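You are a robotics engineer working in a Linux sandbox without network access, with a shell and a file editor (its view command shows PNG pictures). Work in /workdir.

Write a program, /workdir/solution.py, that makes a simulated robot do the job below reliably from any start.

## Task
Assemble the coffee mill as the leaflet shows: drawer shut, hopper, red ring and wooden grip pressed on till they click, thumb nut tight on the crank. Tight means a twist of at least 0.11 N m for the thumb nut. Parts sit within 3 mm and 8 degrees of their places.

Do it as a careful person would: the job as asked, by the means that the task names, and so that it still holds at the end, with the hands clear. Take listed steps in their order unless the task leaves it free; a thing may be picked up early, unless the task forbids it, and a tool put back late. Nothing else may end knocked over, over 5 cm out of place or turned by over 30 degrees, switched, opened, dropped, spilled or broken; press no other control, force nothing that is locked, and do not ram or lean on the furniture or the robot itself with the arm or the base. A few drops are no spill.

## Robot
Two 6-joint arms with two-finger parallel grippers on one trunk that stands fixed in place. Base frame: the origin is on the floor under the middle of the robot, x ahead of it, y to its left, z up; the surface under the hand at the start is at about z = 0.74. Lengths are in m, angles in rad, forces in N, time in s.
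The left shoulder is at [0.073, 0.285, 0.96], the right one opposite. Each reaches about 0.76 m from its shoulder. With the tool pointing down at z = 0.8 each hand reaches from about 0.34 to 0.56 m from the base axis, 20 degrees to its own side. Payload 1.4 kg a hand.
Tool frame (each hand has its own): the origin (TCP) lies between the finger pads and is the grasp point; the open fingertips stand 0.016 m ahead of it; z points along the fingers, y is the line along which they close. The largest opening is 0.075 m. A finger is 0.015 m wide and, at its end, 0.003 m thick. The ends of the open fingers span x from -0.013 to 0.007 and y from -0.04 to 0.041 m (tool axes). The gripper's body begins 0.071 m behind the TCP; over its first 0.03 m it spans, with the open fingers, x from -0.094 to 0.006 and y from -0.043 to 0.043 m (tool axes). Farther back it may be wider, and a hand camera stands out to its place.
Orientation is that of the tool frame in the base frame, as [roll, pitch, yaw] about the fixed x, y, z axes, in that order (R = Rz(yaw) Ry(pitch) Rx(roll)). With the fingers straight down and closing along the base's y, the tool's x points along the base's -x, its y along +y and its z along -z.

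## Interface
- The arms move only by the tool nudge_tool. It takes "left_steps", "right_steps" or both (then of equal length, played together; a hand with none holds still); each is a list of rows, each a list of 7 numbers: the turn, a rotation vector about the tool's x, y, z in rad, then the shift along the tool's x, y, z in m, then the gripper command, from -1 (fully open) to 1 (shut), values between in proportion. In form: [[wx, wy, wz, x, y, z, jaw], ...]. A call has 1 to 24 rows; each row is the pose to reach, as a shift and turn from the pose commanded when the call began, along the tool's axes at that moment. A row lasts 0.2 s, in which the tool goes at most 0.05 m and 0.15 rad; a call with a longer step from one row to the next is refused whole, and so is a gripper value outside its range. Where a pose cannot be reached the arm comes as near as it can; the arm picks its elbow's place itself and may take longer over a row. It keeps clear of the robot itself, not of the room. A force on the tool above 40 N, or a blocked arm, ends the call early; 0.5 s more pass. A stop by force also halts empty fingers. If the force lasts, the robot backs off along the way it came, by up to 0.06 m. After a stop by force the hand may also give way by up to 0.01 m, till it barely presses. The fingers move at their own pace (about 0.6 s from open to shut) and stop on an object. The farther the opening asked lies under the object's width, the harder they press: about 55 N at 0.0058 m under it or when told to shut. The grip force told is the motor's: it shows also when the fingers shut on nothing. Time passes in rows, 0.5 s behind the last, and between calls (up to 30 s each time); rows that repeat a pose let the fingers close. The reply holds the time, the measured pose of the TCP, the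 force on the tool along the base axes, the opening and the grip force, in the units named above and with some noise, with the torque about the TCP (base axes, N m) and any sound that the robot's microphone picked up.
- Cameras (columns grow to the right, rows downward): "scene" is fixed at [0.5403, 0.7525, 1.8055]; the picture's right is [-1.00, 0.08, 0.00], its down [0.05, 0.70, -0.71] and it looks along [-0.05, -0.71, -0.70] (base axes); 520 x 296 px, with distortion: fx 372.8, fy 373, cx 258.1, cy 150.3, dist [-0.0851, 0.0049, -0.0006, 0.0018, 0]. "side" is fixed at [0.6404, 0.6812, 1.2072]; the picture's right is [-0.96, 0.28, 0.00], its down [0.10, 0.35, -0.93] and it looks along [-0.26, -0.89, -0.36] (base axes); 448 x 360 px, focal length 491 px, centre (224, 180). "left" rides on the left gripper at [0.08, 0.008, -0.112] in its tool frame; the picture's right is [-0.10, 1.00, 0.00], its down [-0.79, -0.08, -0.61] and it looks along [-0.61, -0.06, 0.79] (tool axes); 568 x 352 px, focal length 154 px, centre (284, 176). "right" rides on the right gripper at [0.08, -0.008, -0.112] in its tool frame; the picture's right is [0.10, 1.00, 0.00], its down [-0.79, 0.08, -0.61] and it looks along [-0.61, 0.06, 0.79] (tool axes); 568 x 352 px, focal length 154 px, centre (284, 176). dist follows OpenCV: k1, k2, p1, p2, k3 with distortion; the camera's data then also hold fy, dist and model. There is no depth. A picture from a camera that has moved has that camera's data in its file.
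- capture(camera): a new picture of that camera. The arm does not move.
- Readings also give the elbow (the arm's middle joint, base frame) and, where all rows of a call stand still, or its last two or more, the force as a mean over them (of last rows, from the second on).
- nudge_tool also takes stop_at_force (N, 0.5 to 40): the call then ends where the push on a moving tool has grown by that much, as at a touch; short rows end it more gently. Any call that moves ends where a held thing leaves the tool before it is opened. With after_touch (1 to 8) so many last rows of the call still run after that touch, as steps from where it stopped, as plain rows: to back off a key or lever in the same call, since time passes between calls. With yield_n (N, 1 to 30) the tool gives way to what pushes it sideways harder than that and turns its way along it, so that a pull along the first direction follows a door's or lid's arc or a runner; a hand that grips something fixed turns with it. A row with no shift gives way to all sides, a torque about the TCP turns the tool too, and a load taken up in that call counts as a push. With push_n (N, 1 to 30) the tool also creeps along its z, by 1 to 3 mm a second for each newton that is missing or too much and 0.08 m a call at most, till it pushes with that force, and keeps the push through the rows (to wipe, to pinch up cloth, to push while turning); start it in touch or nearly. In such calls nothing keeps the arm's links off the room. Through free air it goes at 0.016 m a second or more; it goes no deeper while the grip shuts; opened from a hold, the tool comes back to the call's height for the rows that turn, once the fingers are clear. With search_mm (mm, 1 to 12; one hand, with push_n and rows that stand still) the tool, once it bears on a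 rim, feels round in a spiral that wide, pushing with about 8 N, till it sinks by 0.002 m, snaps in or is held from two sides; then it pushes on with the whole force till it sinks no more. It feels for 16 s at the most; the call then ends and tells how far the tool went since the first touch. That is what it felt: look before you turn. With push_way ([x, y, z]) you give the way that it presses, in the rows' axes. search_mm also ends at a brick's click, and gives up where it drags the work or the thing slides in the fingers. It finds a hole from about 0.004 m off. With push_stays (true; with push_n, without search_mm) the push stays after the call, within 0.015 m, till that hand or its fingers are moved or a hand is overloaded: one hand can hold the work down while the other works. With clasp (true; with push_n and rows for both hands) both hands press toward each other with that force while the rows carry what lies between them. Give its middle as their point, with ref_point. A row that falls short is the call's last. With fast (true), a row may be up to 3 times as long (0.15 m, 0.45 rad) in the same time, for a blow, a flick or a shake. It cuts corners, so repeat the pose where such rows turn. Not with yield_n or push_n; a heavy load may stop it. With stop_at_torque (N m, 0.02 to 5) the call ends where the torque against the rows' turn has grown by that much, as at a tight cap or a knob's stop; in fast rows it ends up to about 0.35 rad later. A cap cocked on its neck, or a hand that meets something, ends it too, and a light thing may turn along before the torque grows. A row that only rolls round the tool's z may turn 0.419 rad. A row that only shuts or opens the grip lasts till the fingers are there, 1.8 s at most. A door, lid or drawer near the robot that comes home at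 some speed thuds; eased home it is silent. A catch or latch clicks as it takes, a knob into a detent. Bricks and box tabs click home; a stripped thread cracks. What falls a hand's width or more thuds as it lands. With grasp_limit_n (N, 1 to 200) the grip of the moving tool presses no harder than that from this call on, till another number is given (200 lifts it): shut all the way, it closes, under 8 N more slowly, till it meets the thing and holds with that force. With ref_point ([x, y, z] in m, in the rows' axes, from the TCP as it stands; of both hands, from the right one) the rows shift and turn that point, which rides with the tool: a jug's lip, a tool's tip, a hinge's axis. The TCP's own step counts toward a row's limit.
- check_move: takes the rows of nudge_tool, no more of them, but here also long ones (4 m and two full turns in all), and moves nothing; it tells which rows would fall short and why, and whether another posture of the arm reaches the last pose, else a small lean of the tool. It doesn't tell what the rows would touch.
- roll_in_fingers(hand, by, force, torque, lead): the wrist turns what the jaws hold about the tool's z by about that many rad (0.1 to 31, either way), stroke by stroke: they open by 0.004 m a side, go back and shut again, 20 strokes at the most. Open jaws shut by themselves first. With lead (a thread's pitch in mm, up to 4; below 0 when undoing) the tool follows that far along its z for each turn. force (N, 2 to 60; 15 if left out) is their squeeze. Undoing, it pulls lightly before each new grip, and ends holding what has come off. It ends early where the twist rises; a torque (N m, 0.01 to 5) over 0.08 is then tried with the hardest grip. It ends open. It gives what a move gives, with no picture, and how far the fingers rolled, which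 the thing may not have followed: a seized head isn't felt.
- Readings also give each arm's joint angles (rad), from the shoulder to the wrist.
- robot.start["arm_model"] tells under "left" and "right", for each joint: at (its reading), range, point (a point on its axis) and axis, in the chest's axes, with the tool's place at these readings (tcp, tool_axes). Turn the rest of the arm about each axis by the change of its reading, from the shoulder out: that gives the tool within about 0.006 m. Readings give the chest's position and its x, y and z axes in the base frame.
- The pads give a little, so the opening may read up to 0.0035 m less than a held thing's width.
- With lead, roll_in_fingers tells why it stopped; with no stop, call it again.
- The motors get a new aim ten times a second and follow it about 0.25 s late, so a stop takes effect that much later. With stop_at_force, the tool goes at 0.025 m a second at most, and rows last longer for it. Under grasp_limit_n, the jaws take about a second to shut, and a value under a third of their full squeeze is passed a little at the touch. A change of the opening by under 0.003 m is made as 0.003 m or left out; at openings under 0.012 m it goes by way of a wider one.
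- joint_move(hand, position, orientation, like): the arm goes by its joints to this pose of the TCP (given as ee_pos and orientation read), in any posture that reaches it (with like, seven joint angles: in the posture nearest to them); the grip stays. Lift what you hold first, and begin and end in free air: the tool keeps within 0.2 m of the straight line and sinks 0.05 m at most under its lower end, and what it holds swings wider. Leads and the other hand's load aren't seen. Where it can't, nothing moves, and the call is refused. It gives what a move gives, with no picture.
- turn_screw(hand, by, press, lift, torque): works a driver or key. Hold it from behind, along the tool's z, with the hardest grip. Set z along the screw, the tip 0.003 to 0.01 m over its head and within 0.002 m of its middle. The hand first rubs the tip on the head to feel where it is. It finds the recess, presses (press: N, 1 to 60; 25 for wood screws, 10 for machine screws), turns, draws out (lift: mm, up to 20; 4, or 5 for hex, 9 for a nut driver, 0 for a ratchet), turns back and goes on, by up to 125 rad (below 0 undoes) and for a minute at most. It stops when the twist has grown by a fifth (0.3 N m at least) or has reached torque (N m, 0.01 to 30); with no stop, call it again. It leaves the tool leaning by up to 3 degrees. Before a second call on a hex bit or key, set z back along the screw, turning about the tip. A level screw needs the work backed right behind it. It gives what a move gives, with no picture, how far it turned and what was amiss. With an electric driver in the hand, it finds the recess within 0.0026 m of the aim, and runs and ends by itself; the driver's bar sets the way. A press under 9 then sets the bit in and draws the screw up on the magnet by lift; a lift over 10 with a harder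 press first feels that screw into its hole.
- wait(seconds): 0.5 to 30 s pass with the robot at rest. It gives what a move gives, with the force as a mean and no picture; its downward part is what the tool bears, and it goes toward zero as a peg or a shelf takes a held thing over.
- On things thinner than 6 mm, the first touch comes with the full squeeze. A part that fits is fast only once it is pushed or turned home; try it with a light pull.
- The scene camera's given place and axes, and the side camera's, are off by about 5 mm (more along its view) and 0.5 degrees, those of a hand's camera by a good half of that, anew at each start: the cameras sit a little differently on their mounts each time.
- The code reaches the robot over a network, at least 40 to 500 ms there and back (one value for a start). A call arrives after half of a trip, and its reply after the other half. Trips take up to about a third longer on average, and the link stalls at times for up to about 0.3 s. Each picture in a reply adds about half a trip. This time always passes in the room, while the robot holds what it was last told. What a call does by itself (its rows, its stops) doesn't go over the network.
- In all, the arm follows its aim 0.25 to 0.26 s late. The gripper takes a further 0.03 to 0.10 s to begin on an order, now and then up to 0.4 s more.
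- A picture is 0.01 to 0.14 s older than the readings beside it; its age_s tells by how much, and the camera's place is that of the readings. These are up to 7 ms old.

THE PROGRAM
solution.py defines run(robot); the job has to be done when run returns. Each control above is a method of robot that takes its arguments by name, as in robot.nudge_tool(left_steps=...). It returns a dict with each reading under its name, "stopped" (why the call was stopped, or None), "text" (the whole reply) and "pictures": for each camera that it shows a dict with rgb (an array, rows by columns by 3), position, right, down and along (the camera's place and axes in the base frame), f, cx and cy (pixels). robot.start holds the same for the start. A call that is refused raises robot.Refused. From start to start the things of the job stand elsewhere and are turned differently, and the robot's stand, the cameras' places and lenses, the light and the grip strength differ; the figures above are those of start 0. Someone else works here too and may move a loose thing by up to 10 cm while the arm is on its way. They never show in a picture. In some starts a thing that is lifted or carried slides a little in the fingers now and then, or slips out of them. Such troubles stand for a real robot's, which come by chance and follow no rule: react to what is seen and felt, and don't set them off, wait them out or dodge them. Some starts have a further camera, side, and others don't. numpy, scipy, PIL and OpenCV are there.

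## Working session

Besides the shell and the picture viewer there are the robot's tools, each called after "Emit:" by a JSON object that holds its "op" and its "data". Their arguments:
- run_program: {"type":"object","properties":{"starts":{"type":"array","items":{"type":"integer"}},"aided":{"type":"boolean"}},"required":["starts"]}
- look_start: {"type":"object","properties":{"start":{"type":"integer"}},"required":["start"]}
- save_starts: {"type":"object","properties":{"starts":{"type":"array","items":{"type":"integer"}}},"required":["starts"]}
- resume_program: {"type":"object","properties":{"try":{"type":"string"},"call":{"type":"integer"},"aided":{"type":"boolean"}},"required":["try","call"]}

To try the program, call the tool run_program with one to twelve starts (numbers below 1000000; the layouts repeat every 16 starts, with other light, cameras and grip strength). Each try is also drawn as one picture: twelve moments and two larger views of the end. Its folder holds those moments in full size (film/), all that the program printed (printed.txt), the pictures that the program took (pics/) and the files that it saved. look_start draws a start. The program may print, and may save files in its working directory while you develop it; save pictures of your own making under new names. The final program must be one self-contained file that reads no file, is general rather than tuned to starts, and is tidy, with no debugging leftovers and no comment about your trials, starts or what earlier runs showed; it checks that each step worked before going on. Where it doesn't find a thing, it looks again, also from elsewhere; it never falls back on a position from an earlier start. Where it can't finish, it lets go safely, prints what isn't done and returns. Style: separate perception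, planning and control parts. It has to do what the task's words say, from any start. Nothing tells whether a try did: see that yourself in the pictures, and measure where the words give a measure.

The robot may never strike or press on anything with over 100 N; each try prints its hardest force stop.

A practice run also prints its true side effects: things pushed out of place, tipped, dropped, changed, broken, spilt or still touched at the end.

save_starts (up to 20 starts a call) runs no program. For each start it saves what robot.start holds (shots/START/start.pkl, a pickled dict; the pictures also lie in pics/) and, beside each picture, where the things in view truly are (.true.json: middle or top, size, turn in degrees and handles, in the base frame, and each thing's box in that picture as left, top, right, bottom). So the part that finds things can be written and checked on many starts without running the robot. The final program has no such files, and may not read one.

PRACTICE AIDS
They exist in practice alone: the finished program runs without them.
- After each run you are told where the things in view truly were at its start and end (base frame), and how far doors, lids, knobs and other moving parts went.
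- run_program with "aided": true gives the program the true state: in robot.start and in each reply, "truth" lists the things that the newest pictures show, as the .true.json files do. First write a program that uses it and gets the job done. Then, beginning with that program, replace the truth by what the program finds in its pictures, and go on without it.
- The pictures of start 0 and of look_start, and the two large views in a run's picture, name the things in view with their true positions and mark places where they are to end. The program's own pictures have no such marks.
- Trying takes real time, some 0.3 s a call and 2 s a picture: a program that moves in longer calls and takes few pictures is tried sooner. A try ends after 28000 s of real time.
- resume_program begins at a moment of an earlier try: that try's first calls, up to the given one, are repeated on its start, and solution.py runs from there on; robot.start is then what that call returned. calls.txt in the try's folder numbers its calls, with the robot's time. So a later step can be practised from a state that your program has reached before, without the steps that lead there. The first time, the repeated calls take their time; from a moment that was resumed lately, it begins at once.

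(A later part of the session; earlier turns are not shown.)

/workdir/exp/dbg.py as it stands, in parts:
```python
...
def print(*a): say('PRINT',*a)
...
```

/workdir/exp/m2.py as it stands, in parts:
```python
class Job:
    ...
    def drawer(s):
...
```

```bash
cd /workdir && grep -B12 -A6 "the hopper isn't as it was" runs/04*/out.txt runs/05*/out.txt runs/03*/out.txt 2>/dev/null | cut -c1-190 | grep -v "twist" | head -90; python - <<'EOF'
import glob
for s in (133,149,134):
    fs=sorted(glob.glob(f'runs/060_start{s}/pics/*.png'),key=lambda f:int(f.split('/')[-1].split('_')[0]))
    print(s,' '.join(f.split('/')[-1].replace('_left.png','l').replace('_right.png','r').replace('_scene.png','s').replace('_side.png','d') for f in fs if 150<int(f.split('/')[-1].split('_')[0])<400))
EOF
```

```text
runs/040_start53/out.txt-147   aligned [0.1 0.  0.2] burr e-t [2.1 3.5 0.1] yaw 1 tilt 0/1 foot 102 box e-t [2.  3.4 0.4] yaw 
runs/040_start53/out.txt-149   inserted left -1.3 burr e-t [ 2.   4.2 -0.4] yaw 1 tilt 0/1 foot 84
runs/040_start53/out.txt-154 SEATED burr e-t [1.7 4.6 0.6] yaw 0 tilt 0/0 foot 84 match 0.87 [-0.4  0.1 84.1]
runs/040_start53/out.txt-154 PICK shaft left cost 0.0 tilt 12 width 8 from [530.6 310.9] goal [300.2   0.7 798.2] yaw -75
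runs/040_start53/out.txt-169   lifted w 6.8 shaft e-t [4.1 3.9 0.3] yaw 2 tilt 0/1 foot 42
runs/040_start53/out.txt-178   aligned [ 0.6 -1.5  0.9] shaft e-t [2.4 4.6 0.8] yaw 1 tilt 0/0 foot 113 box e-t [2.2 3.7 0.4] yaw 
runs/040_start53/out.txt-188   aligned [ 0.1  0.1 -0.3] shaft e-t [ 2.   3.7 -0.4] yaw 2 tilt 0/0 foot 90 box e-t [2.2 3.6 0.4] yaw 
runs/040_start53/out.txt-192   inserted left -0.1 shaft e-t [ 2.2  4.6 -0.1] yaw 3 tilt 0/0 foot 58
runs/040_start53/out.txt-197 SEATED shaft e-t [ 2.   3.4 -0.5] yaw 3 tilt 0/0 foot 58 match 0.90 [ 0.1  0.2 57.6]
runs/040_start53/out.txt-197 PICK hopper right cost 2.6 tilt 46 width 17 from [631.7 -86. ] goal [450. 180. 740.] yaw 90
runs/040_start53/out.txt-212   lifted w 17.7 hopper e-t [3.6 0.9 1.5] yaw -17 tilt 1/0 foot 34
runs/040_start53/out.txt-221 PICK hopper left cost 0.4 tilt 18 width 17 from [451.7 180.4] goal [300.2   0.7 824.6] yaw 165
runs/040_start53/out.txt:225 PRINT Setback in trying to fit the hopper: the hopper isn't as it was
runs/040_start53/out.txt-228 PICK hopper left cost 0.3 tilt 18 width 17 from [452.4 182.5] goal [300.1   0.8 824.7] yaw 165
runs/040_start53/out.txt-234   look left crank 0.30
runs/040_start53/out.txt-237   find 0.86 col 0.73 4 crank e-t [ 2.8  2.3 -0.1] yaw -1 tilt 0/0 foot 0
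runs/040_start53/out.txt-242   lifted w 16.4 hopper e-t [ 3.7  5.1 -0.3] yaw 0 tilt 1/1 foot 38
runs/040_start53/out.txt-253   aligned [-0.1 -1.5 -0.4] hopper e-t [1.9 4.1 0.1] yaw -0 tilt 0/0 foot 192 box e-t [2.1 3.7 0.5] yaw 
runs/040_start53/out.txt-260   aligned [-0.5  0.1  0.2] hopper e-t [2.5 4.6 0.7] yaw -1 tilt 0/0 foot 145 box e-t [2.1 3.7 0.5] yaw 
--
runs/036_start29/out.txt-149   aligned [ 0.2 -0.3  0.1] burr e-t [-1.9  2.1 -0.3] yaw 0 tilt 0/1 foot 101 box e-t [-3.2  2.4  0.1] y
runs/036_start29/out.txt-152   inserted left -0.9 burr e-t [-2.2  3.2 -0.4] yaw 0 tilt 0/1 foot 84
runs/036_start29/out.txt-157 SEATED burr e-t [-2.7  3.4  0.2] yaw -2 tilt 1/0 foot 84 match 0.91 [ 0.  -0.3 84.1]
runs/036_start29/out.txt-157 PICK shaft left cost 1.1 tilt 30 width 8 from [633.9 413.3] goal [300.9 -51.5 797.9] yaw -60
runs/036_start29/out.txt-174   lifted w 6.8 shaft e-t [-3.1  4.6  1.5] yaw 1 tilt 1/0 foot 46
runs/036_start29/out.txt-183   aligned [-0.3 -1.2 -0.4] shaft e-t [-2.2  2.3  0.2] yaw -0 tilt 0/1 foot 111 box e-t [-3.   2.6  0.1] y
runs/036_start29/out.txt-193   aligned [ 0.7  0.  -0.7] shaft e-t [-2.4  2.8 -0. ] yaw 0 tilt 0/1 foot 89 box e-t [-3.   2.6  0.1] y
runs/036_start29/out.txt-197   inserted left 0.3 shaft e-t [-1.4  2.6 -0.1] yaw 0 tilt 0/1 foot 58
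runs/036_start29/out.txt-202 SEATED shaft e-t [-2.6  2.4 -0.7] yaw 1 tilt 0/0 foot 58 match 0.79 [-0.4 -0.3 57.7]
runs/036_start29/out.txt-202 PICK hopper left cost 3.0 tilt 46 width 17 from [665.2 126.9] goal [510. 210. 740.] yaw 150
runs/036_start29/out.txt-216   lifted w 17.7 hopper e-t [-1.9  4.7  0.9] yaw 15 tilt 2/0 foot 37
runs/036_start29/out.txt-225 PICK hopper left cost 1.0 tilt 24 width 17 from [509.9 211.1] goal [301.  -51.  824.3] yaw 60
runs/036_start29/out.txt:227 PRINT Setback in trying to fit the hopper: the hopper isn't as it was
runs/036_start29/out.txt-229 PICK hopper left cost 1.1 tilt 24 width 17 from [510.1 210.9] goal [300.6 -53.8 824.3] yaw 60
runs/036_start29/out.txt-242   lifted w 16.5 hopper e-t [-3.1  4.2  0.6] yaw 0 tilt 0/0 foot 36
runs/036_start29/out.txt-256   aligned [-1.  -0.6 -0.1] hopper e-t [-2.5  1.7  1.2] yaw 0 tilt 0/0 foot 191 box e-t [-3.3  1.7  0.3] y
runs/036_start29/out.txt-273   aligned [0.2 0.  0.6] hopper e-t [-2.4  1.7  0.9] yaw 0 tilt 0/0 foot 145 box e-t [-3.3  1.9  0.3] y
runs/036_start29/out.txt-279   inserted left 0.8 hopper e-t [-3.   3.   0.2] yaw 0 tilt 0/0 foot 85
runs/036_start29/out.txt-284    >> heard: snap
133 151l 156l 157r 159l 160r 167l 168r 171l 172r 175l 176r 182l 183r 188l 191l 197l 202l 203r 206l 207r 209l 210r 213l 214r 217l 219r 222l 223r 236l 237r 242r 245r 256r 258r 266r 270l 277l 280l 286l 291l 292r 294l 295r 297l 298r 300l 301r 307l 308r 325l 326r 330l 333l 343l 345l 352l 355l 358l 364l 368l 369r 372l 373r 376l 377r 391l 392r 398r
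149 155l 160l 161r 163l 164r 170l 171r 175l 176r 183l 184r 190l 193l 202l 206l 207r 210l 211r 213l 214r 221l 222r 228l 229r 234l 235r 248l 249r 254r 257r 266r 268r 274r 279l 285l 288l 295l 299l 300r 302l 303r 305l 306r 308l 309r 316l 317r 320l 321r 339l 340r 344l 348l 356l 358l 364l 367l 370l 379l 385l 386r 392l 393r
134 153l 154r 161l 162r 184l 185r 186l 187r 194l 195r 197l 198r 202l 203r 210l 211r 217l 220l 226l 230l 231r 233l 234r 236l 237r 244l 245r 252l 253r 259l 260r 269l 270r 274r 277r 286r 288r 296r 298r 304r 307r 313r 316r 317l 319r 320l 322r 323l 325r 326l 332r 333l 349l 350r 354r 357r 363r 366r 367l 374r 375l 380r 381l 397l 398r
```

```bash
cd /workdir && cmp solution.py v/final_060.py && echo same && wc -l solution.py && python -c "import ast;ast.parse(open('solution.py').read())" && ls
```

```text
same
2906 solution.py
armfit.py
ba.py
ba2.py
build.sh
c.py
d4.sh
dry.py
dry2.py
dry3.py
dry4.py
dry5.py
dryall.sh
ed.py
exp
fingerfit.py
hd.py
l.sh
lg.py
lg2.py
lib.py
log.pkl
mk.sh
mkres.py
modelfit.py
mont.py
n.sh
o.sh
old
out.txt
par.json
pc.py
pics
pm.py
rp.py
runs
s.sh
sh1.sh
shape.json
shapes.tpl
shots
solution.py
src
src_027
src_036
src_040
src_041
src_044
src_046
src_051
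src_054
src_055
src_057
src_060
src_v1
start0
sub.py
t1.py
t10.py
t11.py
t12.py
t13.py
t14.py
t15.py
t16.py
t17.py
t18.py
t19.py
t2.py
t20.py
t21.py
t22.py
t23.py
t24.py
t25.py
t26.py
t27.py
t3.py
t30.py
t31.py
t32.py
t33.py
t34.py
t35.py
t36.py
t37.py
t38.py
t39.py
t4.py
t40.py
t41.py
t42.py
t43.py
t44.py
t45.py
t46.py
t47.py
t48.py
t49.py
t5.py
t50.py
t51.py
t52.py
t53.py
t54.py
t55.py
t56.py
t57.py
t58.py
t59.py
t6.py
t7.py
t8.py
t9.py
top.py
tp.py
tr.py
v
wrap.py
```

Emit:
{"op": "run_program", "data": {"starts": [136,138,139,140,141,142,143,144,145,146,147,148]}}

```text
start 136: the program ran to its end; ended at 1513 s after 638 calls; force stops 0; side effects: none; picture: runs/061_start136/film.png
truly, at the start (base frame, m): mill box middle [0.637, 0.136, 0.788], turned 117.0 degrees; grounds drawer middle [0.378, 0.17, 0.762], turned -179.0 degrees; ring burr middle [0.417, 0.397, 0.75], turned -132.0 degrees; burr shaft middle [0.67, 0.292, 0.807], turned -82.0 degrees; crank middle [0.379, -0.004, 0.752], turned 103.0 degrees; bean hopper middle [0.515, -0.042, 0.77], turned -45.0 degrees; grind ring middle [0.509, 0.159, 0.747], turned 137.0 degrees; thumb nut middle [0.609, -0.173, 0.749], turned -37.0 degrees; wooden grip middle [0.391, -0.12, 0.758], turned 161.0 degrees; shaft block middle [0.67, 0.292, 0.751], turned -82.0 degrees
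truly, at the end (base frame, m): mill box middle [0.298, -0.044, 0.788], turned 16.0 degrees; grounds drawer middle [0.304, -0.063, 0.772], turned 16.0 degrees; ring burr middle [0.299, -0.044, 0.834], turned -164.0 degrees; burr shaft middle [0.299, -0.043, 0.86], turned 105.0 degrees; crank middle [0.331, -0.034, 0.912], turned 16.0 degrees; bean hopper middle [0.298, -0.044, 0.855], turned 16.0 degrees; grind ring middle [0.299, -0.043, 0.893], turned -32.0 degrees; thumb nut middle [0.299, -0.043, 0.919], turned -23.0 degrees; wooden grip middle [0.366, -0.024, 0.928], turned 177.0 degrees; shaft block middle [0.664, 0.289, 0.751], turned -83.0 degrees
Setback in trying to fit the crank: no grasp for the crank where it was
The mill is assembled.

start 138: the program ran to its end; ended at 1187 s after 580 calls; force stops 0; side effects: none; picture: runs/061_start138/film.png
truly, at the start (base frame, m): mill box middle [0.56, -0.125, 0.788], turned -154.0 degrees; grounds drawer middle [0.548, 0.047, 0.762], turned -102.0 degrees; ring burr middle [0.454, 0.274, 0.75], turned 26.0 degrees; burr shaft middle [0.571, 0.18, 0.807], turned -56.0 degrees; crank middle [0.321, -0.292, 0.752], turned -64.0 degrees; bean hopper middle [0.367, -0.149, 0.77], turned -149.0 degrees; grind ring middle [0.427, -0.292, 0.747], turned -83.0 degrees; thumb nut middle [0.493, -0.253, 0.749], turned 135.0 degrees; wooden grip middle [0.598, -0.326, 0.758], turned 41.0 degrees; shaft block middle [0.571, 0.18, 0.751], turned -56.0 degrees
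truly, at the end (base frame, m): mill box middle [0.305, 0.006, 0.788], turned 165.0 degrees; grounds drawer middle [0.309, 0.026, 0.772], turned 165.0 degrees; ring burr middle [0.306, 0.007, 0.834], turned -14.0 degrees; burr shaft middle [0.304, 0.006, 0.86], turned -15.0 degrees; crank middle [0.271, 0.014, 0.912], turned 166.0 degrees; bean hopper middle [0.305, 0.006, 0.855], turned 166.0 degrees; grind ring middle [0.304, 0.006, 0.893], turned 68.0 degrees; thumb nut middle [0.304, 0.006, 0.919], turned 22.0 degrees; wooden grip middle [0.237, 0.023, 0.928], turned -170.0 degrees; shaft block middle [0.571, 0.179, 0.751], turned -55.0 degrees
The mill is assembled.

start 139: the program ran to its end; ended at 1556 s after 698 calls; force stops 0; side effects: none; picture: runs/061_start139/film.png
truly, at the start (base frame, m): mill box middle [0.611, -0.013, 0.788], turned -170.0 degrees; grounds drawer middle [0.356, -0.156, 0.762], turned -95.0 degrees; ring burr middle [0.412, -0.005, 0.75], turned -34.0 degrees; burr shaft middle [0.508, 0.209, 0.807], turned -106.0 degrees; crank middle [0.477, -0.037, 0.752], turned 90.0 degrees; bean hopper middle [0.538, -0.374, 0.77], turned 108.0 degrees; grind ring middle [0.719, -0.283, 0.747], turned 69.0 degrees; thumb nut middle [0.386, -0.245, 0.749], turned 68.0 degrees; wooden grip middle [0.507, -0.215, 0.758], turned -133.0 degrees; shaft block middle [0.508, 0.209, 0.751], turned -106.0 degrees
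truly, at the end (base frame, m): mill box middle [0.296, 0.003, 0.788], turned 164.0 degrees; grounds drawer middle [0.302, 0.022, 0.772], turned 164.0 degrees; ring burr middle [0.296, 0.003, 0.834], turned -17.0 degrees; burr shaft middle [0.295, 0.003, 0.86], turned -21.0 degrees; crank middle [0.262, 0.012, 0.912], turned 164.0 degrees; bean hopper middle [0.296, 0.003, 0.855], turned 164.0 degrees; grind ring middle [0.295, 0.003, 0.893], turned -156.0 degrees; thumb nut middle [0.295, 0.003, 0.92], turned -34.0 degrees; wooden grip middle [0.228, 0.022, 0.928], turned 32.0 degrees; shaft block middle [0.504, 0.209, 0.751], turned -106.0 degrees
Setback in trying to tighten the nut: the nut doesn't go over the shaft's end
The mill is assembled.

start 140: the program ran to its end; ended at 1693 s after 709 calls; force stops 0; side effects: none; picture: runs/061_start140/film.png
truly, at the start (base frame, m): mill box middle [0.53, -0.34, 0.788], turned -60.0 degrees; grounds drawer middle [0.63, 0.026, 0.762], turned 85.0 degrees; ring burr middle [0.509, 0.126, 0.75], turned -28.0 degrees; burr shaft middle [0.621, 0.165, 0.807], turned -88.0 degrees; crank middle [0.325, -0.099, 0.752], turned 2.0 degrees; bean hopper middle [0.491, -0.039, 0.77], turned 78.0 degrees; grind ring middle [0.459, -0.16, 0.747], turned 145.0 degrees; thumb nut middle [0.616, -0.162, 0.749], turned 66.0 degrees; wooden grip middle [0.713, -0.134, 0.758], turned -159.0 degrees
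truly, at the end (base frame, m): mill box middle [0.302, 0.024, 0.788], turned 105.0 degrees; grounds drawer middle [0.322, 0.029, 0.772], turned 105.0 degrees; ring burr middle [0.303, 0.023, 0.834], turned -75.0 degrees; burr shaft middle [0.302, 0.024, 0.86], turned -78.0 degrees; crank middle [0.292, 0.057, 0.912], turned 106.0 degrees; bean hopper middle [0.302, 0.024, 0.855], turned 105.0 degrees; grind ring middle [0.302, 0.025, 0.893], turned -121.0 degrees; thumb nut middle [0.302, 0.025, 0.919], turned -31.0 degrees; wooden grip middle [0.283, 0.092, 0.928], turned 88.0 degrees; shaft block middle [0.614, 0.167, 0.751], turned -88.0 degrees
Setback in trying to put the grip on: stopped in row 1 (right hand): the held thing left the tool; the commanded pose is now the measured one
Setback in trying to put the grip on: no grasp for the grip where it was
Setback in trying to put the grip on: no grasp for the grip where it was
The mill is assembled.

start 141: the program ran to its end; ended at 1591 s after 740 calls; force stops 0; side effects: none; picture: runs/061_start141/film.png
truly, at the start (base frame, m): mill box middle [0.519, 0.11, 0.788], turned 169.0 degrees; grounds drawer middle [0.34, 0.264, 0.762], turned 46.0 degrees; ring burr middle [0.583, 0.235, 0.75], turned -73.0 degrees; burr shaft middle [0.637, 0.408, 0.807], turned -95.0 degrees; crank middle [0.377, 0.119, 0.752], turned -138.0 degrees; bean hopper middle [0.668, 0.123, 0.77], turned 104.0 degrees; grind ring middle [0.643, -0.056, 0.747], turned -44.0 degrees; thumb nut middle [0.507, -0.069, 0.749], turned -52.0 degrees; wooden grip middle [0.361, 0.035, 0.758], turned -39.0 degrees
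truly, at the end (base frame, m): mill box middle [0.31, -0.057, 0.788], turned 60.0 degrees; grounds drawer middle [0.328, -0.067, 0.772], turned 60.0 degrees; ring burr middle [0.31, -0.057, 0.834], turned -120.0 degrees; burr shaft middle [0.31, -0.057, 0.86], turned 150.0 degrees; crank middle [0.326, -0.027, 0.912], turned 61.0 degrees; bean hopper middle [0.31, -0.057, 0.855], turned -120.0 degrees; grind ring middle [0.31, -0.056, 0.893], turned -107.0 degrees; thumb nut middle [0.31, -0.056, 0.919], turned -80.0 degrees; wooden grip middle [0.344, 0.005, 0.928], turned 21.0 degrees; shaft block middle [0.636, 0.41, 0.751], turned -95.0 degrees
Setback in trying to stand the box ready: the box isn't where it was
The mill is assembled.

start 142: the program ran to its end; ended at 1273 s after 632 calls; force stops 0; side effects: none; picture: runs/061_start142/film.png
truly, at the start (base frame, m): mill box middle [0.596, -0.013, 0.788], turned -180.0 degrees; grounds drawer middle [0.491, 0.134, 0.762], turned 5.0 degrees; ring burr middle [0.401, 0.303, 0.75], turned 146.0 degrees; burr shaft middle [0.62, 0.284, 0.807], turned -125.0 degrees; crank middle [0.475, -0.27, 0.752], turned -152.0 degrees; bean hopper middle [0.601, -0.246, 0.77], turned -24.0 degrees; grind ring middle [0.371, 0.029, 0.747], turned -140.0 degrees; thumb nut middle [0.362, -0.15, 0.749], turned 11.0 degrees; wooden grip middle [0.45, 0.035, 0.758], turned -107.0 degrees; shaft block middle [0.62, 0.284, 0.751], turned -125.0 degrees
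truly, at the end (base frame, m): mill box middle [0.297, -0.004, 0.788], turned 150.0 degrees; grounds drawer middle [0.308, 0.013, 0.772], turned 150.0 degrees; ring burr middle [0.297, -0.005, 0.834], turned 150.0 degrees; burr shaft middle [0.297, -0.005, 0.86], turned 55.0 degrees; crank middle [0.267, 0.013, 0.912], turned 149.0 degrees; bean hopper middle [0.297, -0.004, 0.855], turned -30.0 degrees; grind ring middle [0.297, -0.004, 0.893], turned 24.0 degrees; thumb nut middle [0.297, -0.004, 0.919], turned -31.0 degrees; wooden grip middle [0.237, 0.031, 0.928], turned 103.0 degrees; shaft block middle [0.62, 0.284, 0.751], turned -125.0 degrees
The mill is assembled.

start 143: the program ran to its end; ended at 1465 s after 672 calls; force stops 0; side effects: none; picture: runs/061_start143/film.png
truly, at the start (base frame, m): mill box middle [0.603, -0.235, 0.788], turned -147.0 degrees; grounds drawer middle [0.463, -0.074, 0.762], turned -53.0 degrees; ring burr middle [0.688, -0.012, 0.75], turned -86.0 degrees; burr shaft middle [0.745, -0.158, 0.807], turned -166.0 degrees; crank middle [0.447, -0.521, 0.752], turned 153.0 degrees; bean hopper middle [0.431, -0.291, 0.77], turned -158.0 degrees; grind ring middle [0.351, -0.154, 0.747], turned -19.0 degrees; thumb nut middle [0.388, -0.393, 0.749], turned -16.0 degrees; wooden grip middle [0.563, -0.357, 0.758], turned 13.0 degrees
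truly, at the end (base frame, m): mill box middle [0.299, -0.018, 0.788], turned 165.0 degrees; grounds drawer middle [0.304, 0.001, 0.772], turned 165.0 degrees; ring burr middle [0.299, -0.018, 0.834], turned -14.0 degrees; burr shaft middle [0.298, -0.019, 0.86], turned 165.0 degrees; crank middle [0.265, -0.011, 0.912], turned 165.0 degrees; bean hopper middle [0.299, -0.018, 0.855], turned 165.0 degrees; grind ring middle [0.298, -0.019, 0.893], turned -38.0 degrees; thumb nut middle [0.298, -0.019, 0.92], turned 64.0 degrees; wooden grip middle [0.23, -0.002, 0.927], turned 165.0 degrees
Setback in trying to fit the hopper: the hopper isn't where it was
The mill is assembled.

start 144: the program ran to its end; ended at 1352 s after 666 calls; force stops 0; side effects: none; picture: runs/061_start144/film.png
truly, at the start (base frame, m): mill box middle [0.486, -0.109, 0.788], turned -149.0 degrees; grounds drawer middle [0.597, -0.206, 0.762], turned -35.0 degrees; ring burr middle [0.668, 0.031, 0.75], turned -127.0 degrees; burr shaft middle [0.693, -0.119, 0.807], turned -164.0 degrees; crank middle [0.291, -0.205, 0.752], turned 149.0 degrees; bean hopper middle [0.396, -0.322, 0.77], turned -96.0 degrees; grind ring middle [0.39, -0.604, 0.747], turned -175.0 degrees; thumb nut middle [0.426, -0.441, 0.749], turned 17.0 degrees; wooden grip middle [0.379, -0.536, 0.758], turned -66.0 degrees; leaflet middle [0.648, -0.492, 0.873], turned -128.0 degrees
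truly, at the end (base frame, m): mill box middle [0.301, -0.002, 0.788], turned 149.0 degrees; grounds drawer middle [0.312, 0.015, 0.772], turned 149.0 degrees; ring burr middle [0.3, -0.002, 0.834], turned 148.0 degrees; burr shaft middle [0.3, -0.003, 0.86], turned 149.0 degrees; crank middle [0.271, 0.014, 0.912], turned 150.0 degrees; bean hopper middle [0.301, -0.002, 0.855], turned -31.0 degrees; grind ring middle [0.3, -0.002, 0.893], turned -132.0 degrees; thumb nut middle [0.3, -0.002, 0.919], turned 114.0 degrees; wooden grip middle [0.24, 0.032, 0.928], turned 115.0 degrees; leaflet middle [0.648, -0.492, 0.873], turned -128.0 degrees
Setback in trying to find the box's opening: the box isn't where it was
The mill is assembled.

start 145: the program ran to its end; ended at 1531 s after 694 calls; force stops 0; side effects: none; picture: runs/061_start145/film.png
truly, at the start (base frame, m): mill box middle [0.549, 0.094, 0.788], turned 108.0 degrees; grounds drawer middle [0.624, 0.373, 0.762], turned -154.0 degrees; ring burr middle [0.397, 0.391, 0.75], turned -4.0 degrees; burr shaft middle [0.503, 0.229, 0.807], turned -124.0 degrees; crank middle [0.545, -0.169, 0.752], turned -102.0 degrees; bean hopper middle [0.399, 0.238, 0.77], turned -175.0 degrees; grind ring middle [0.682, 0.218, 0.747], turned -58.0 degrees; thumb nut middle [0.497, -0.124, 0.749], turned 78.0 degrees; wooden grip middle [0.367, 0.121, 0.758], turned 4.0 degrees; shaft block middle [0.503, 0.229, 0.751], turned -124.0 degrees
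truly, at the end (base frame, m): mill box middle [0.306, -0.005, 0.788], turned 46.0 degrees; grounds drawer middle [0.321, -0.019, 0.772], turned 46.0 degrees; ring burr middle [0.306, -0.006, 0.834], turned -133.0 degrees; burr shaft middle [0.306, -0.005, 0.86], turned 44.0 degrees; crank middle [0.33, 0.019, 0.912], turned 46.0 degrees; bean hopper middle [0.306, -0.005, 0.855], turned 46.0 degrees; grind ring middle [0.306, -0.005, 0.893], turned 93.0 degrees; thumb nut middle [0.306, -0.005, 0.919], turned 24.0 degrees; wooden grip middle [0.355, 0.045, 0.928], turned -84.0 degrees; shaft block middle [0.501, 0.23, 0.751], turned -124.0 degrees
The mill is assembled.

start 146: the program ran to its end; ended at 1306 s after 576 calls; force stops 0; side effects: none; picture: runs/061_start146/film.png
truly, at the start (base frame, m): mill box middle [0.567, -0.013, 0.788], turned -73.0 degrees; grounds drawer middle [0.462, 0.35, 0.762], turned 167.0 degrees; ring burr middle [0.41, 0.167, 0.75], turned -133.0 degrees; burr shaft middle [0.625, 0.359, 0.807], turned -61.0 degrees; crank middle [0.491, 0.127, 0.752], turned 116.0 degrees; bean hopper middle [0.526, -0.308, 0.77], turned 74.0 degrees; grind ring middle [0.516, 0.232, 0.747], turned -57.0 degrees; thumb nut middle [0.4, 0.024, 0.749], turned 174.0 degrees; wooden grip middle [0.348, 0.086, 0.758], turned -23.0 degrees; shaft block middle [0.625, 0.359, 0.751], turned -61.0 degrees
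truly, at the end (base frame, m): mill box middle [0.294, -0.025, 0.788], turned 15.0 degrees; grounds drawer middle [0.3, -0.045, 0.772], turned 15.0 degrees; ring burr middle [0.294, -0.026, 0.834], turned -166.0 degrees; burr shaft middle [0.294, -0.025, 0.86], turned 103.0 degrees; crank middle [0.327, -0.016, 0.912], turned 15.0 degrees; bean hopper middle [0.294, -0.025, 0.855], turned 15.0 degrees; grind ring middle [0.294, -0.025, 0.893], turned 120.0 degrees; thumb nut middle [0.295, -0.025, 0.919], turned -123.0 degrees; wooden grip middle [0.362, -0.007, 0.928], turned -159.0 degrees; shaft block middle [0.619, 0.358, 0.751], turned -61.0 degrees
The mill is assembled.

start 147: the program ran to its end; ended at 1448 s after 681 calls; force stops 0; side effects: none; picture: runs/061_start147/film.png
truly, at the start (base frame, m): mill box middle [0.625, 0.231, 0.788], turned 75.0 degrees; grounds drawer middle [0.351, 0.198, 0.762], turned -172.0 degrees; ring burr middle [0.456, 0.451, 0.75], turned 19.0 degrees; burr shaft middle [0.583, 0.477, 0.807], turned -115.0 degrees; crank middle [0.377, 0.06, 0.752], turned 30.0 degrees; bean hopper middle [0.759, -0.063, 0.77], turned 65.0 degrees; grind ring middle [0.525, 0.369, 0.747], turned -7.0 degrees; thumb nut middle [0.537, -0.051, 0.749], turned -166.0 degrees; wooden grip middle [0.513, -0.191, 0.758], turned -34.0 degrees; shaft block middle [0.583, 0.477, 0.751], turned -115.0 degrees
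truly, at the end (base frame, m): mill box middle [0.301, -0.05, 0.788], turned 45.0 degrees; grounds drawer middle [0.316, -0.064, 0.772], turned 45.0 degrees; ring burr middle [0.302, -0.05, 0.834], turned -135.0 degrees; burr shaft middle [0.302, -0.05, 0.86], turned -135.0 degrees; crank middle [0.325, -0.025, 0.912], turned 45.0 degrees; bean hopper middle [0.301, -0.05, 0.855], turned 45.0 degrees; grind ring middle [0.302, -0.05, 0.893], turned -21.0 degrees; thumb nut middle [0.302, -0.05, 0.919], turned 3.0 degrees; wooden grip middle [0.35, 0.0, 0.928], turned -36.0 degrees; shaft block middle [0.58, 0.476, 0.751], turned -114.0 degrees
The mill is assembled.

start 148: the program ran to its end; ended at 1743 s after 723 calls; force stops 0; side effects: none; picture: runs/061_start148/film.png
truly, at the start (base frame, m): mill box middle [0.53, -0.003, 0.788], turned -88.0 degrees; grounds drawer middle [0.447, 0.186, 0.762], turned 98.0 degrees; ring burr middle [0.46, 0.307, 0.75], turned -115.0 degrees; burr shaft middle [0.614, 0.134, 0.807], turned -106.0 degrees; crank middle [0.44, -0.232, 0.752], turned 106.0 degrees; bean hopper middle [0.577, -0.263, 0.77], turned 98.0 degrees; grind ring middle [0.354, -0.082, 0.747], turned 65.0 degrees; thumb nut middle [0.745, -0.33, 0.749], turned -114.0 degrees; wooden grip middle [0.417, 0.023, 0.758], turned 68.0 degrees; shaft block middle [0.614, 0.134, 0.751], turned -106.0 degrees
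truly, at the end (base frame, m): mill box middle [0.313, 0.023, 0.788], turned 150.0 degrees; grounds drawer middle [0.323, 0.041, 0.772], turned 150.0 degrees; ring burr middle [0.313, 0.022, 0.834], turned 148.0 degrees; burr shaft middle [0.312, 0.023, 0.86], turned 148.0 degrees; crank middle [0.282, 0.039, 0.912], turned 150.0 degrees; bean hopper middle [0.313, 0.023, 0.855], turned 150.0 degrees; grind ring middle [0.312, 0.023, 0.893], turned -71.0 degrees; thumb nut middle [0.312, 0.023, 0.92], turned -47.0 degrees; wooden grip middle [0.251, 0.057, 0.927], turned -96.0 degrees; shaft block middle [0.612, 0.136, 0.751], turned -106.0 degrees
Setback in trying to fit the hopper: stopped in row 6 (left hand): the held thing left the tool; the commanded pose is now the measured one
The mill is assembled.
```

```bash
cd /workdir; grep -n -i -E "truth|open\(|pickle|start [0-9]|run [0-9]|debug|TODO|imwrite|np\.save|np\.load" solution.py | head -20; ls runs | tail -14
```

```text
060_start137
060_start149
061_start136
061_start138
061_start139
061_start140
061_start141
061_start142
061_start143
061_start144
061_start145
061_start146
061_start147
061_start148
```

View /workdir/runs/061_start140/film.png

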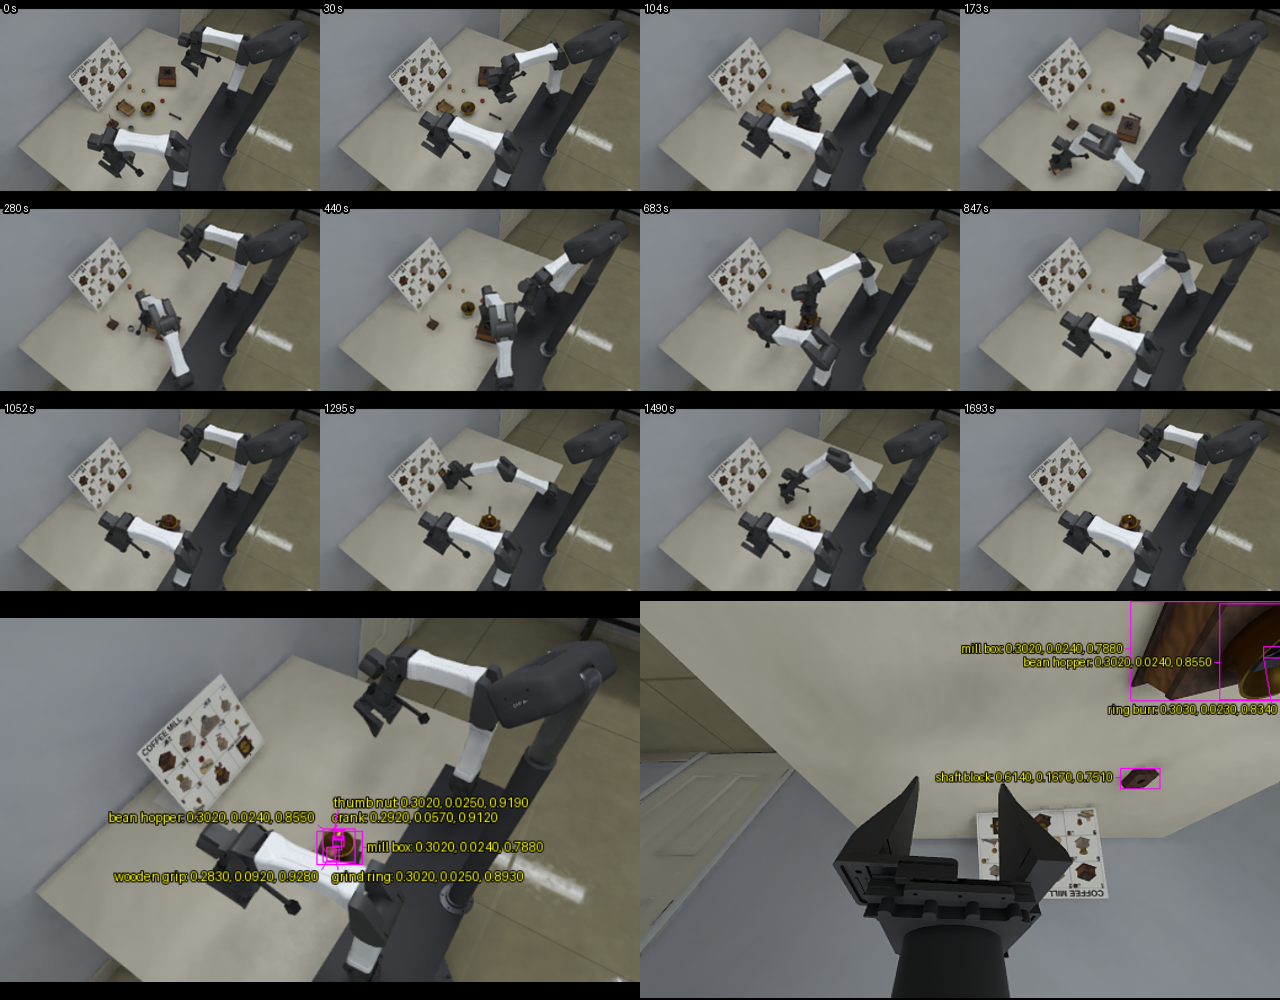

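View /workdir/runs/061_start148/film.png

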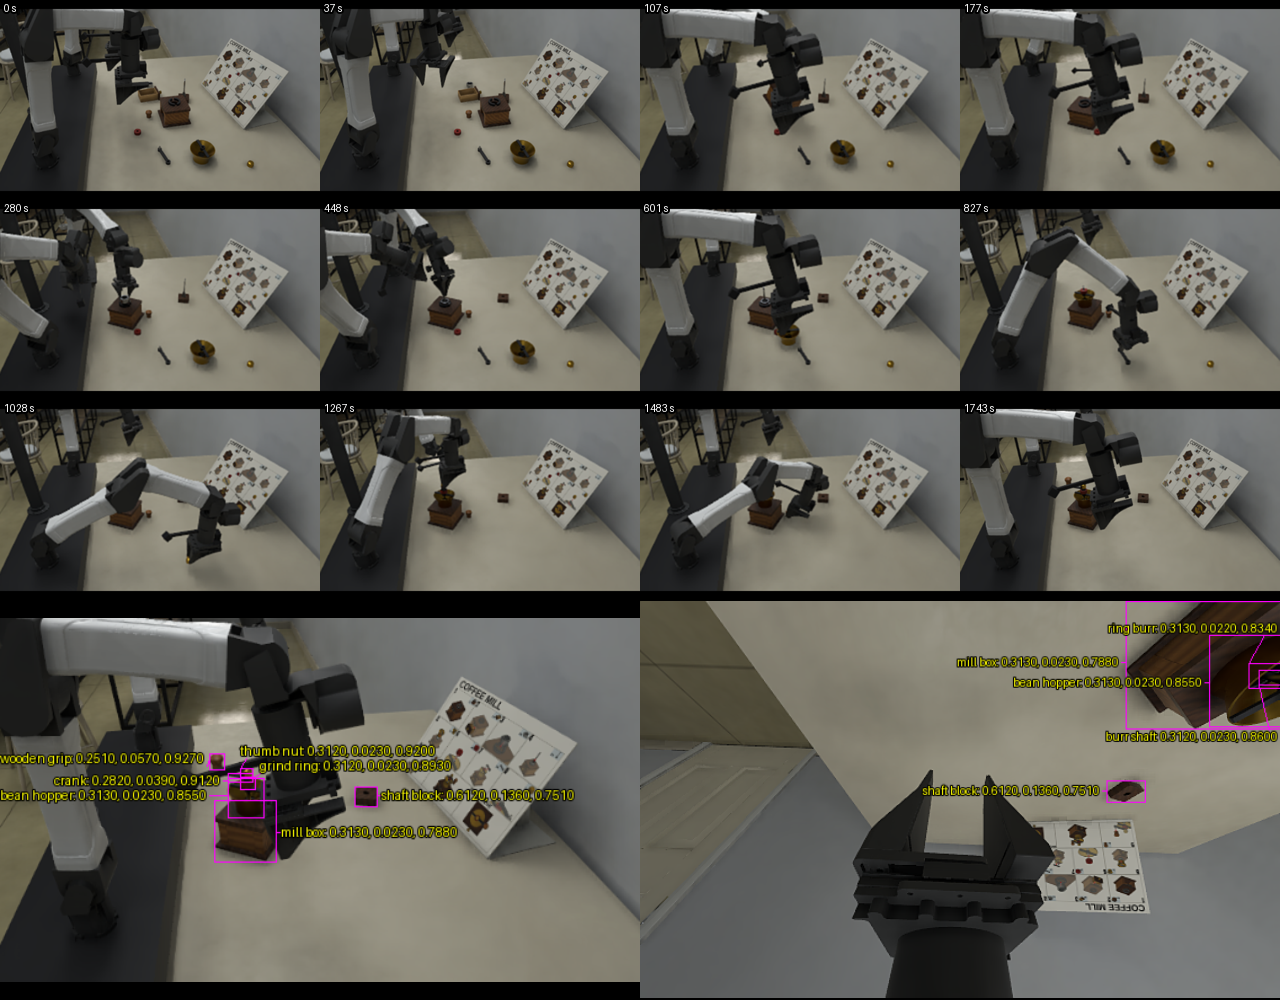

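```bash
cd /workdir
cat > /tmp/chk.py <<'E'
import numpy as np
# start: box(x,y,turn), drawer(x,y,turn), burr, shaft(x,y,turn), crank turn, hopper(x,y,turn), ring, nut, grip
R={136:((.298,-.044,16),(.304,-.063,16),(.299,-.044),(.299,-.043,105),16,(.298,-.044,16),(.299,-.043),(.299,-.043),(.366,-.024)),
138:((.305,.006,165),(.309,.026,165),(.306,.007),(.304,.006,-15),166,(.305,.006,166),(.304,.006),(.304,.006),(.237,.023)),
139:((.296,.003,164),(.302,.022,164),(.296,.003),(.295,.003,-21),164,(.296,.003,164),(.295,.003),(.295,.003),(.228,.022)),
140:((.302,.024,105),(.322,.029,105),(.303,.023),(.302,.024,-78),106,(.302,.024,105),(.302,.025),(.302,.025),(.283,.092)),
141:((.31,-.057,60),(.328,-.067,60),(.31,-.057),(.31,-.057,150),61,(.31,-.057,-120),(.31,-.056),(.31,-.056),(.344,.005)),
142:((.297,-.004,150),(.308,.013,150),(.297,-.005),(.297,-.005,55),149,(.297,-.004,-30),(.297,-.004),(.297,-.004),(.237,.031)),
143:((.299,-.018,165),(.304,.001,165),(.299,-.018),(.298,-.019,165),165,(.299,-.018,165),(.298,-.019),(.298,-.019),(.23,-.002)),
144:((.301,-.002,149),(.312,.015,149),(.3,-.002),(.3,-.003,149),150,(.301,-.002,-31),(.3,-.002),(.3,-.002),(.24,.032)),
145:((.306,-.005,46),(.321,-.019,46),(.306,-.006),(.306,-.005,44),46,(.306,-.005,46),(.306,-.005),(.306,-.005),(.355,.045)),
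146:((.294,-.025,15),(.3,-.045,15),(.294,-.026),(.294,-.025,103),15,(.294,-.025,15),(.294,-.025),(.295,-.025),(.362,-.007)),
147:((.301,-.05,45),(.316,-.064,45),(.302,-.05),(.302,-.05,-135),45,(.301,-.05,45),(.302,-.05),(.302,-.05),(.35,0)),
148:((.313,.023,150),(.323,.041,150),(.313,.022),(.312,.023,148),150,(.313,.023,150),(.312,.023),(.312,.023),(.251,.057))}
d=lambda a,b:1e3*np.hypot(a[0]-b[0],a[1]-b[1])
for s,(b,dr,bu,sh,c,h,r,n,g) in R.items():
    print(s,'drawer %.1f'%d(b,dr),'max off axis %.1f'%max(d(b,p) for p in (bu,sh,h,r,n)),'grip r %.1f'%d(sh,g),'shaft-crank',(sh[2]-c+45)%90-45,'hopper-box',(h[2]-b[2]+90)%180-90)
E
python /tmp/chk.py; cmp solution.py v/final_060.py && echo same; grep -c -i "click" runs/061_start*/calls.txt | head -12; grep -il -E "pop|crack" runs/061_start*/calls.txt runs/061_start*/printed.txt
```

```text
136 drawer 19.9 max off axis 1.4 grip r 69.6 shaft-crank -1 hopper-box 0
138 drawer 20.4 max off axis 1.4 grip r 69.1 shaft-crank -1 hopper-box 1
139 drawer 19.9 max off axis 1.0 grip r 69.6 shaft-crank -5 hopper-box 0
140 drawer 20.6 max off axis 1.4 grip r 70.6 shaft-crank -4 hopper-box 0
141 drawer 20.6 max off axis 1.0 grip r 70.7 shaft-crank -1 hopper-box 0
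142 drawer 20.2 max off axis 1.0 grip r 70.0 shaft-crank -4 hopper-box 0
143 drawer 19.6 max off axis 1.4 grip r 70.1 shaft-crank 0 hopper-box 0
144 drawer 20.2 max off axis 1.4 grip r 69.5 shaft-crank -1 hopper-box 0
145 drawer 20.5 max off axis 1.0 grip r 70.0 shaft-crank -2 hopper-box 0
146 drawer 20.9 max off axis 1.0 grip r 70.3 shaft-crank -2 hopper-box 0
147 drawer 20.5 max off axis 1.0 grip r 69.3 shaft-crank 0 hopper-box 0
148 drawer 20.6 max off axis 1.0 grip r 69.8 shaft-crank -2 hopper-box 0
same
runs/061_start136/calls.txt:0
runs/061_start138/calls.txt:0
runs/061_start139/calls.txt:0
runs/061_start140/calls.txt:0
runs/061_start141/calls.txt:0
runs/061_start142/calls.txt:0
runs/061_start143/calls.txt:0
runs/061_start144/calls.txt:0
runs/061_start145/calls.txt:0
runs/061_start146/calls.txt:0
runs/061_start147/calls.txt:0
runs/061_start148/calls.txt:0
```

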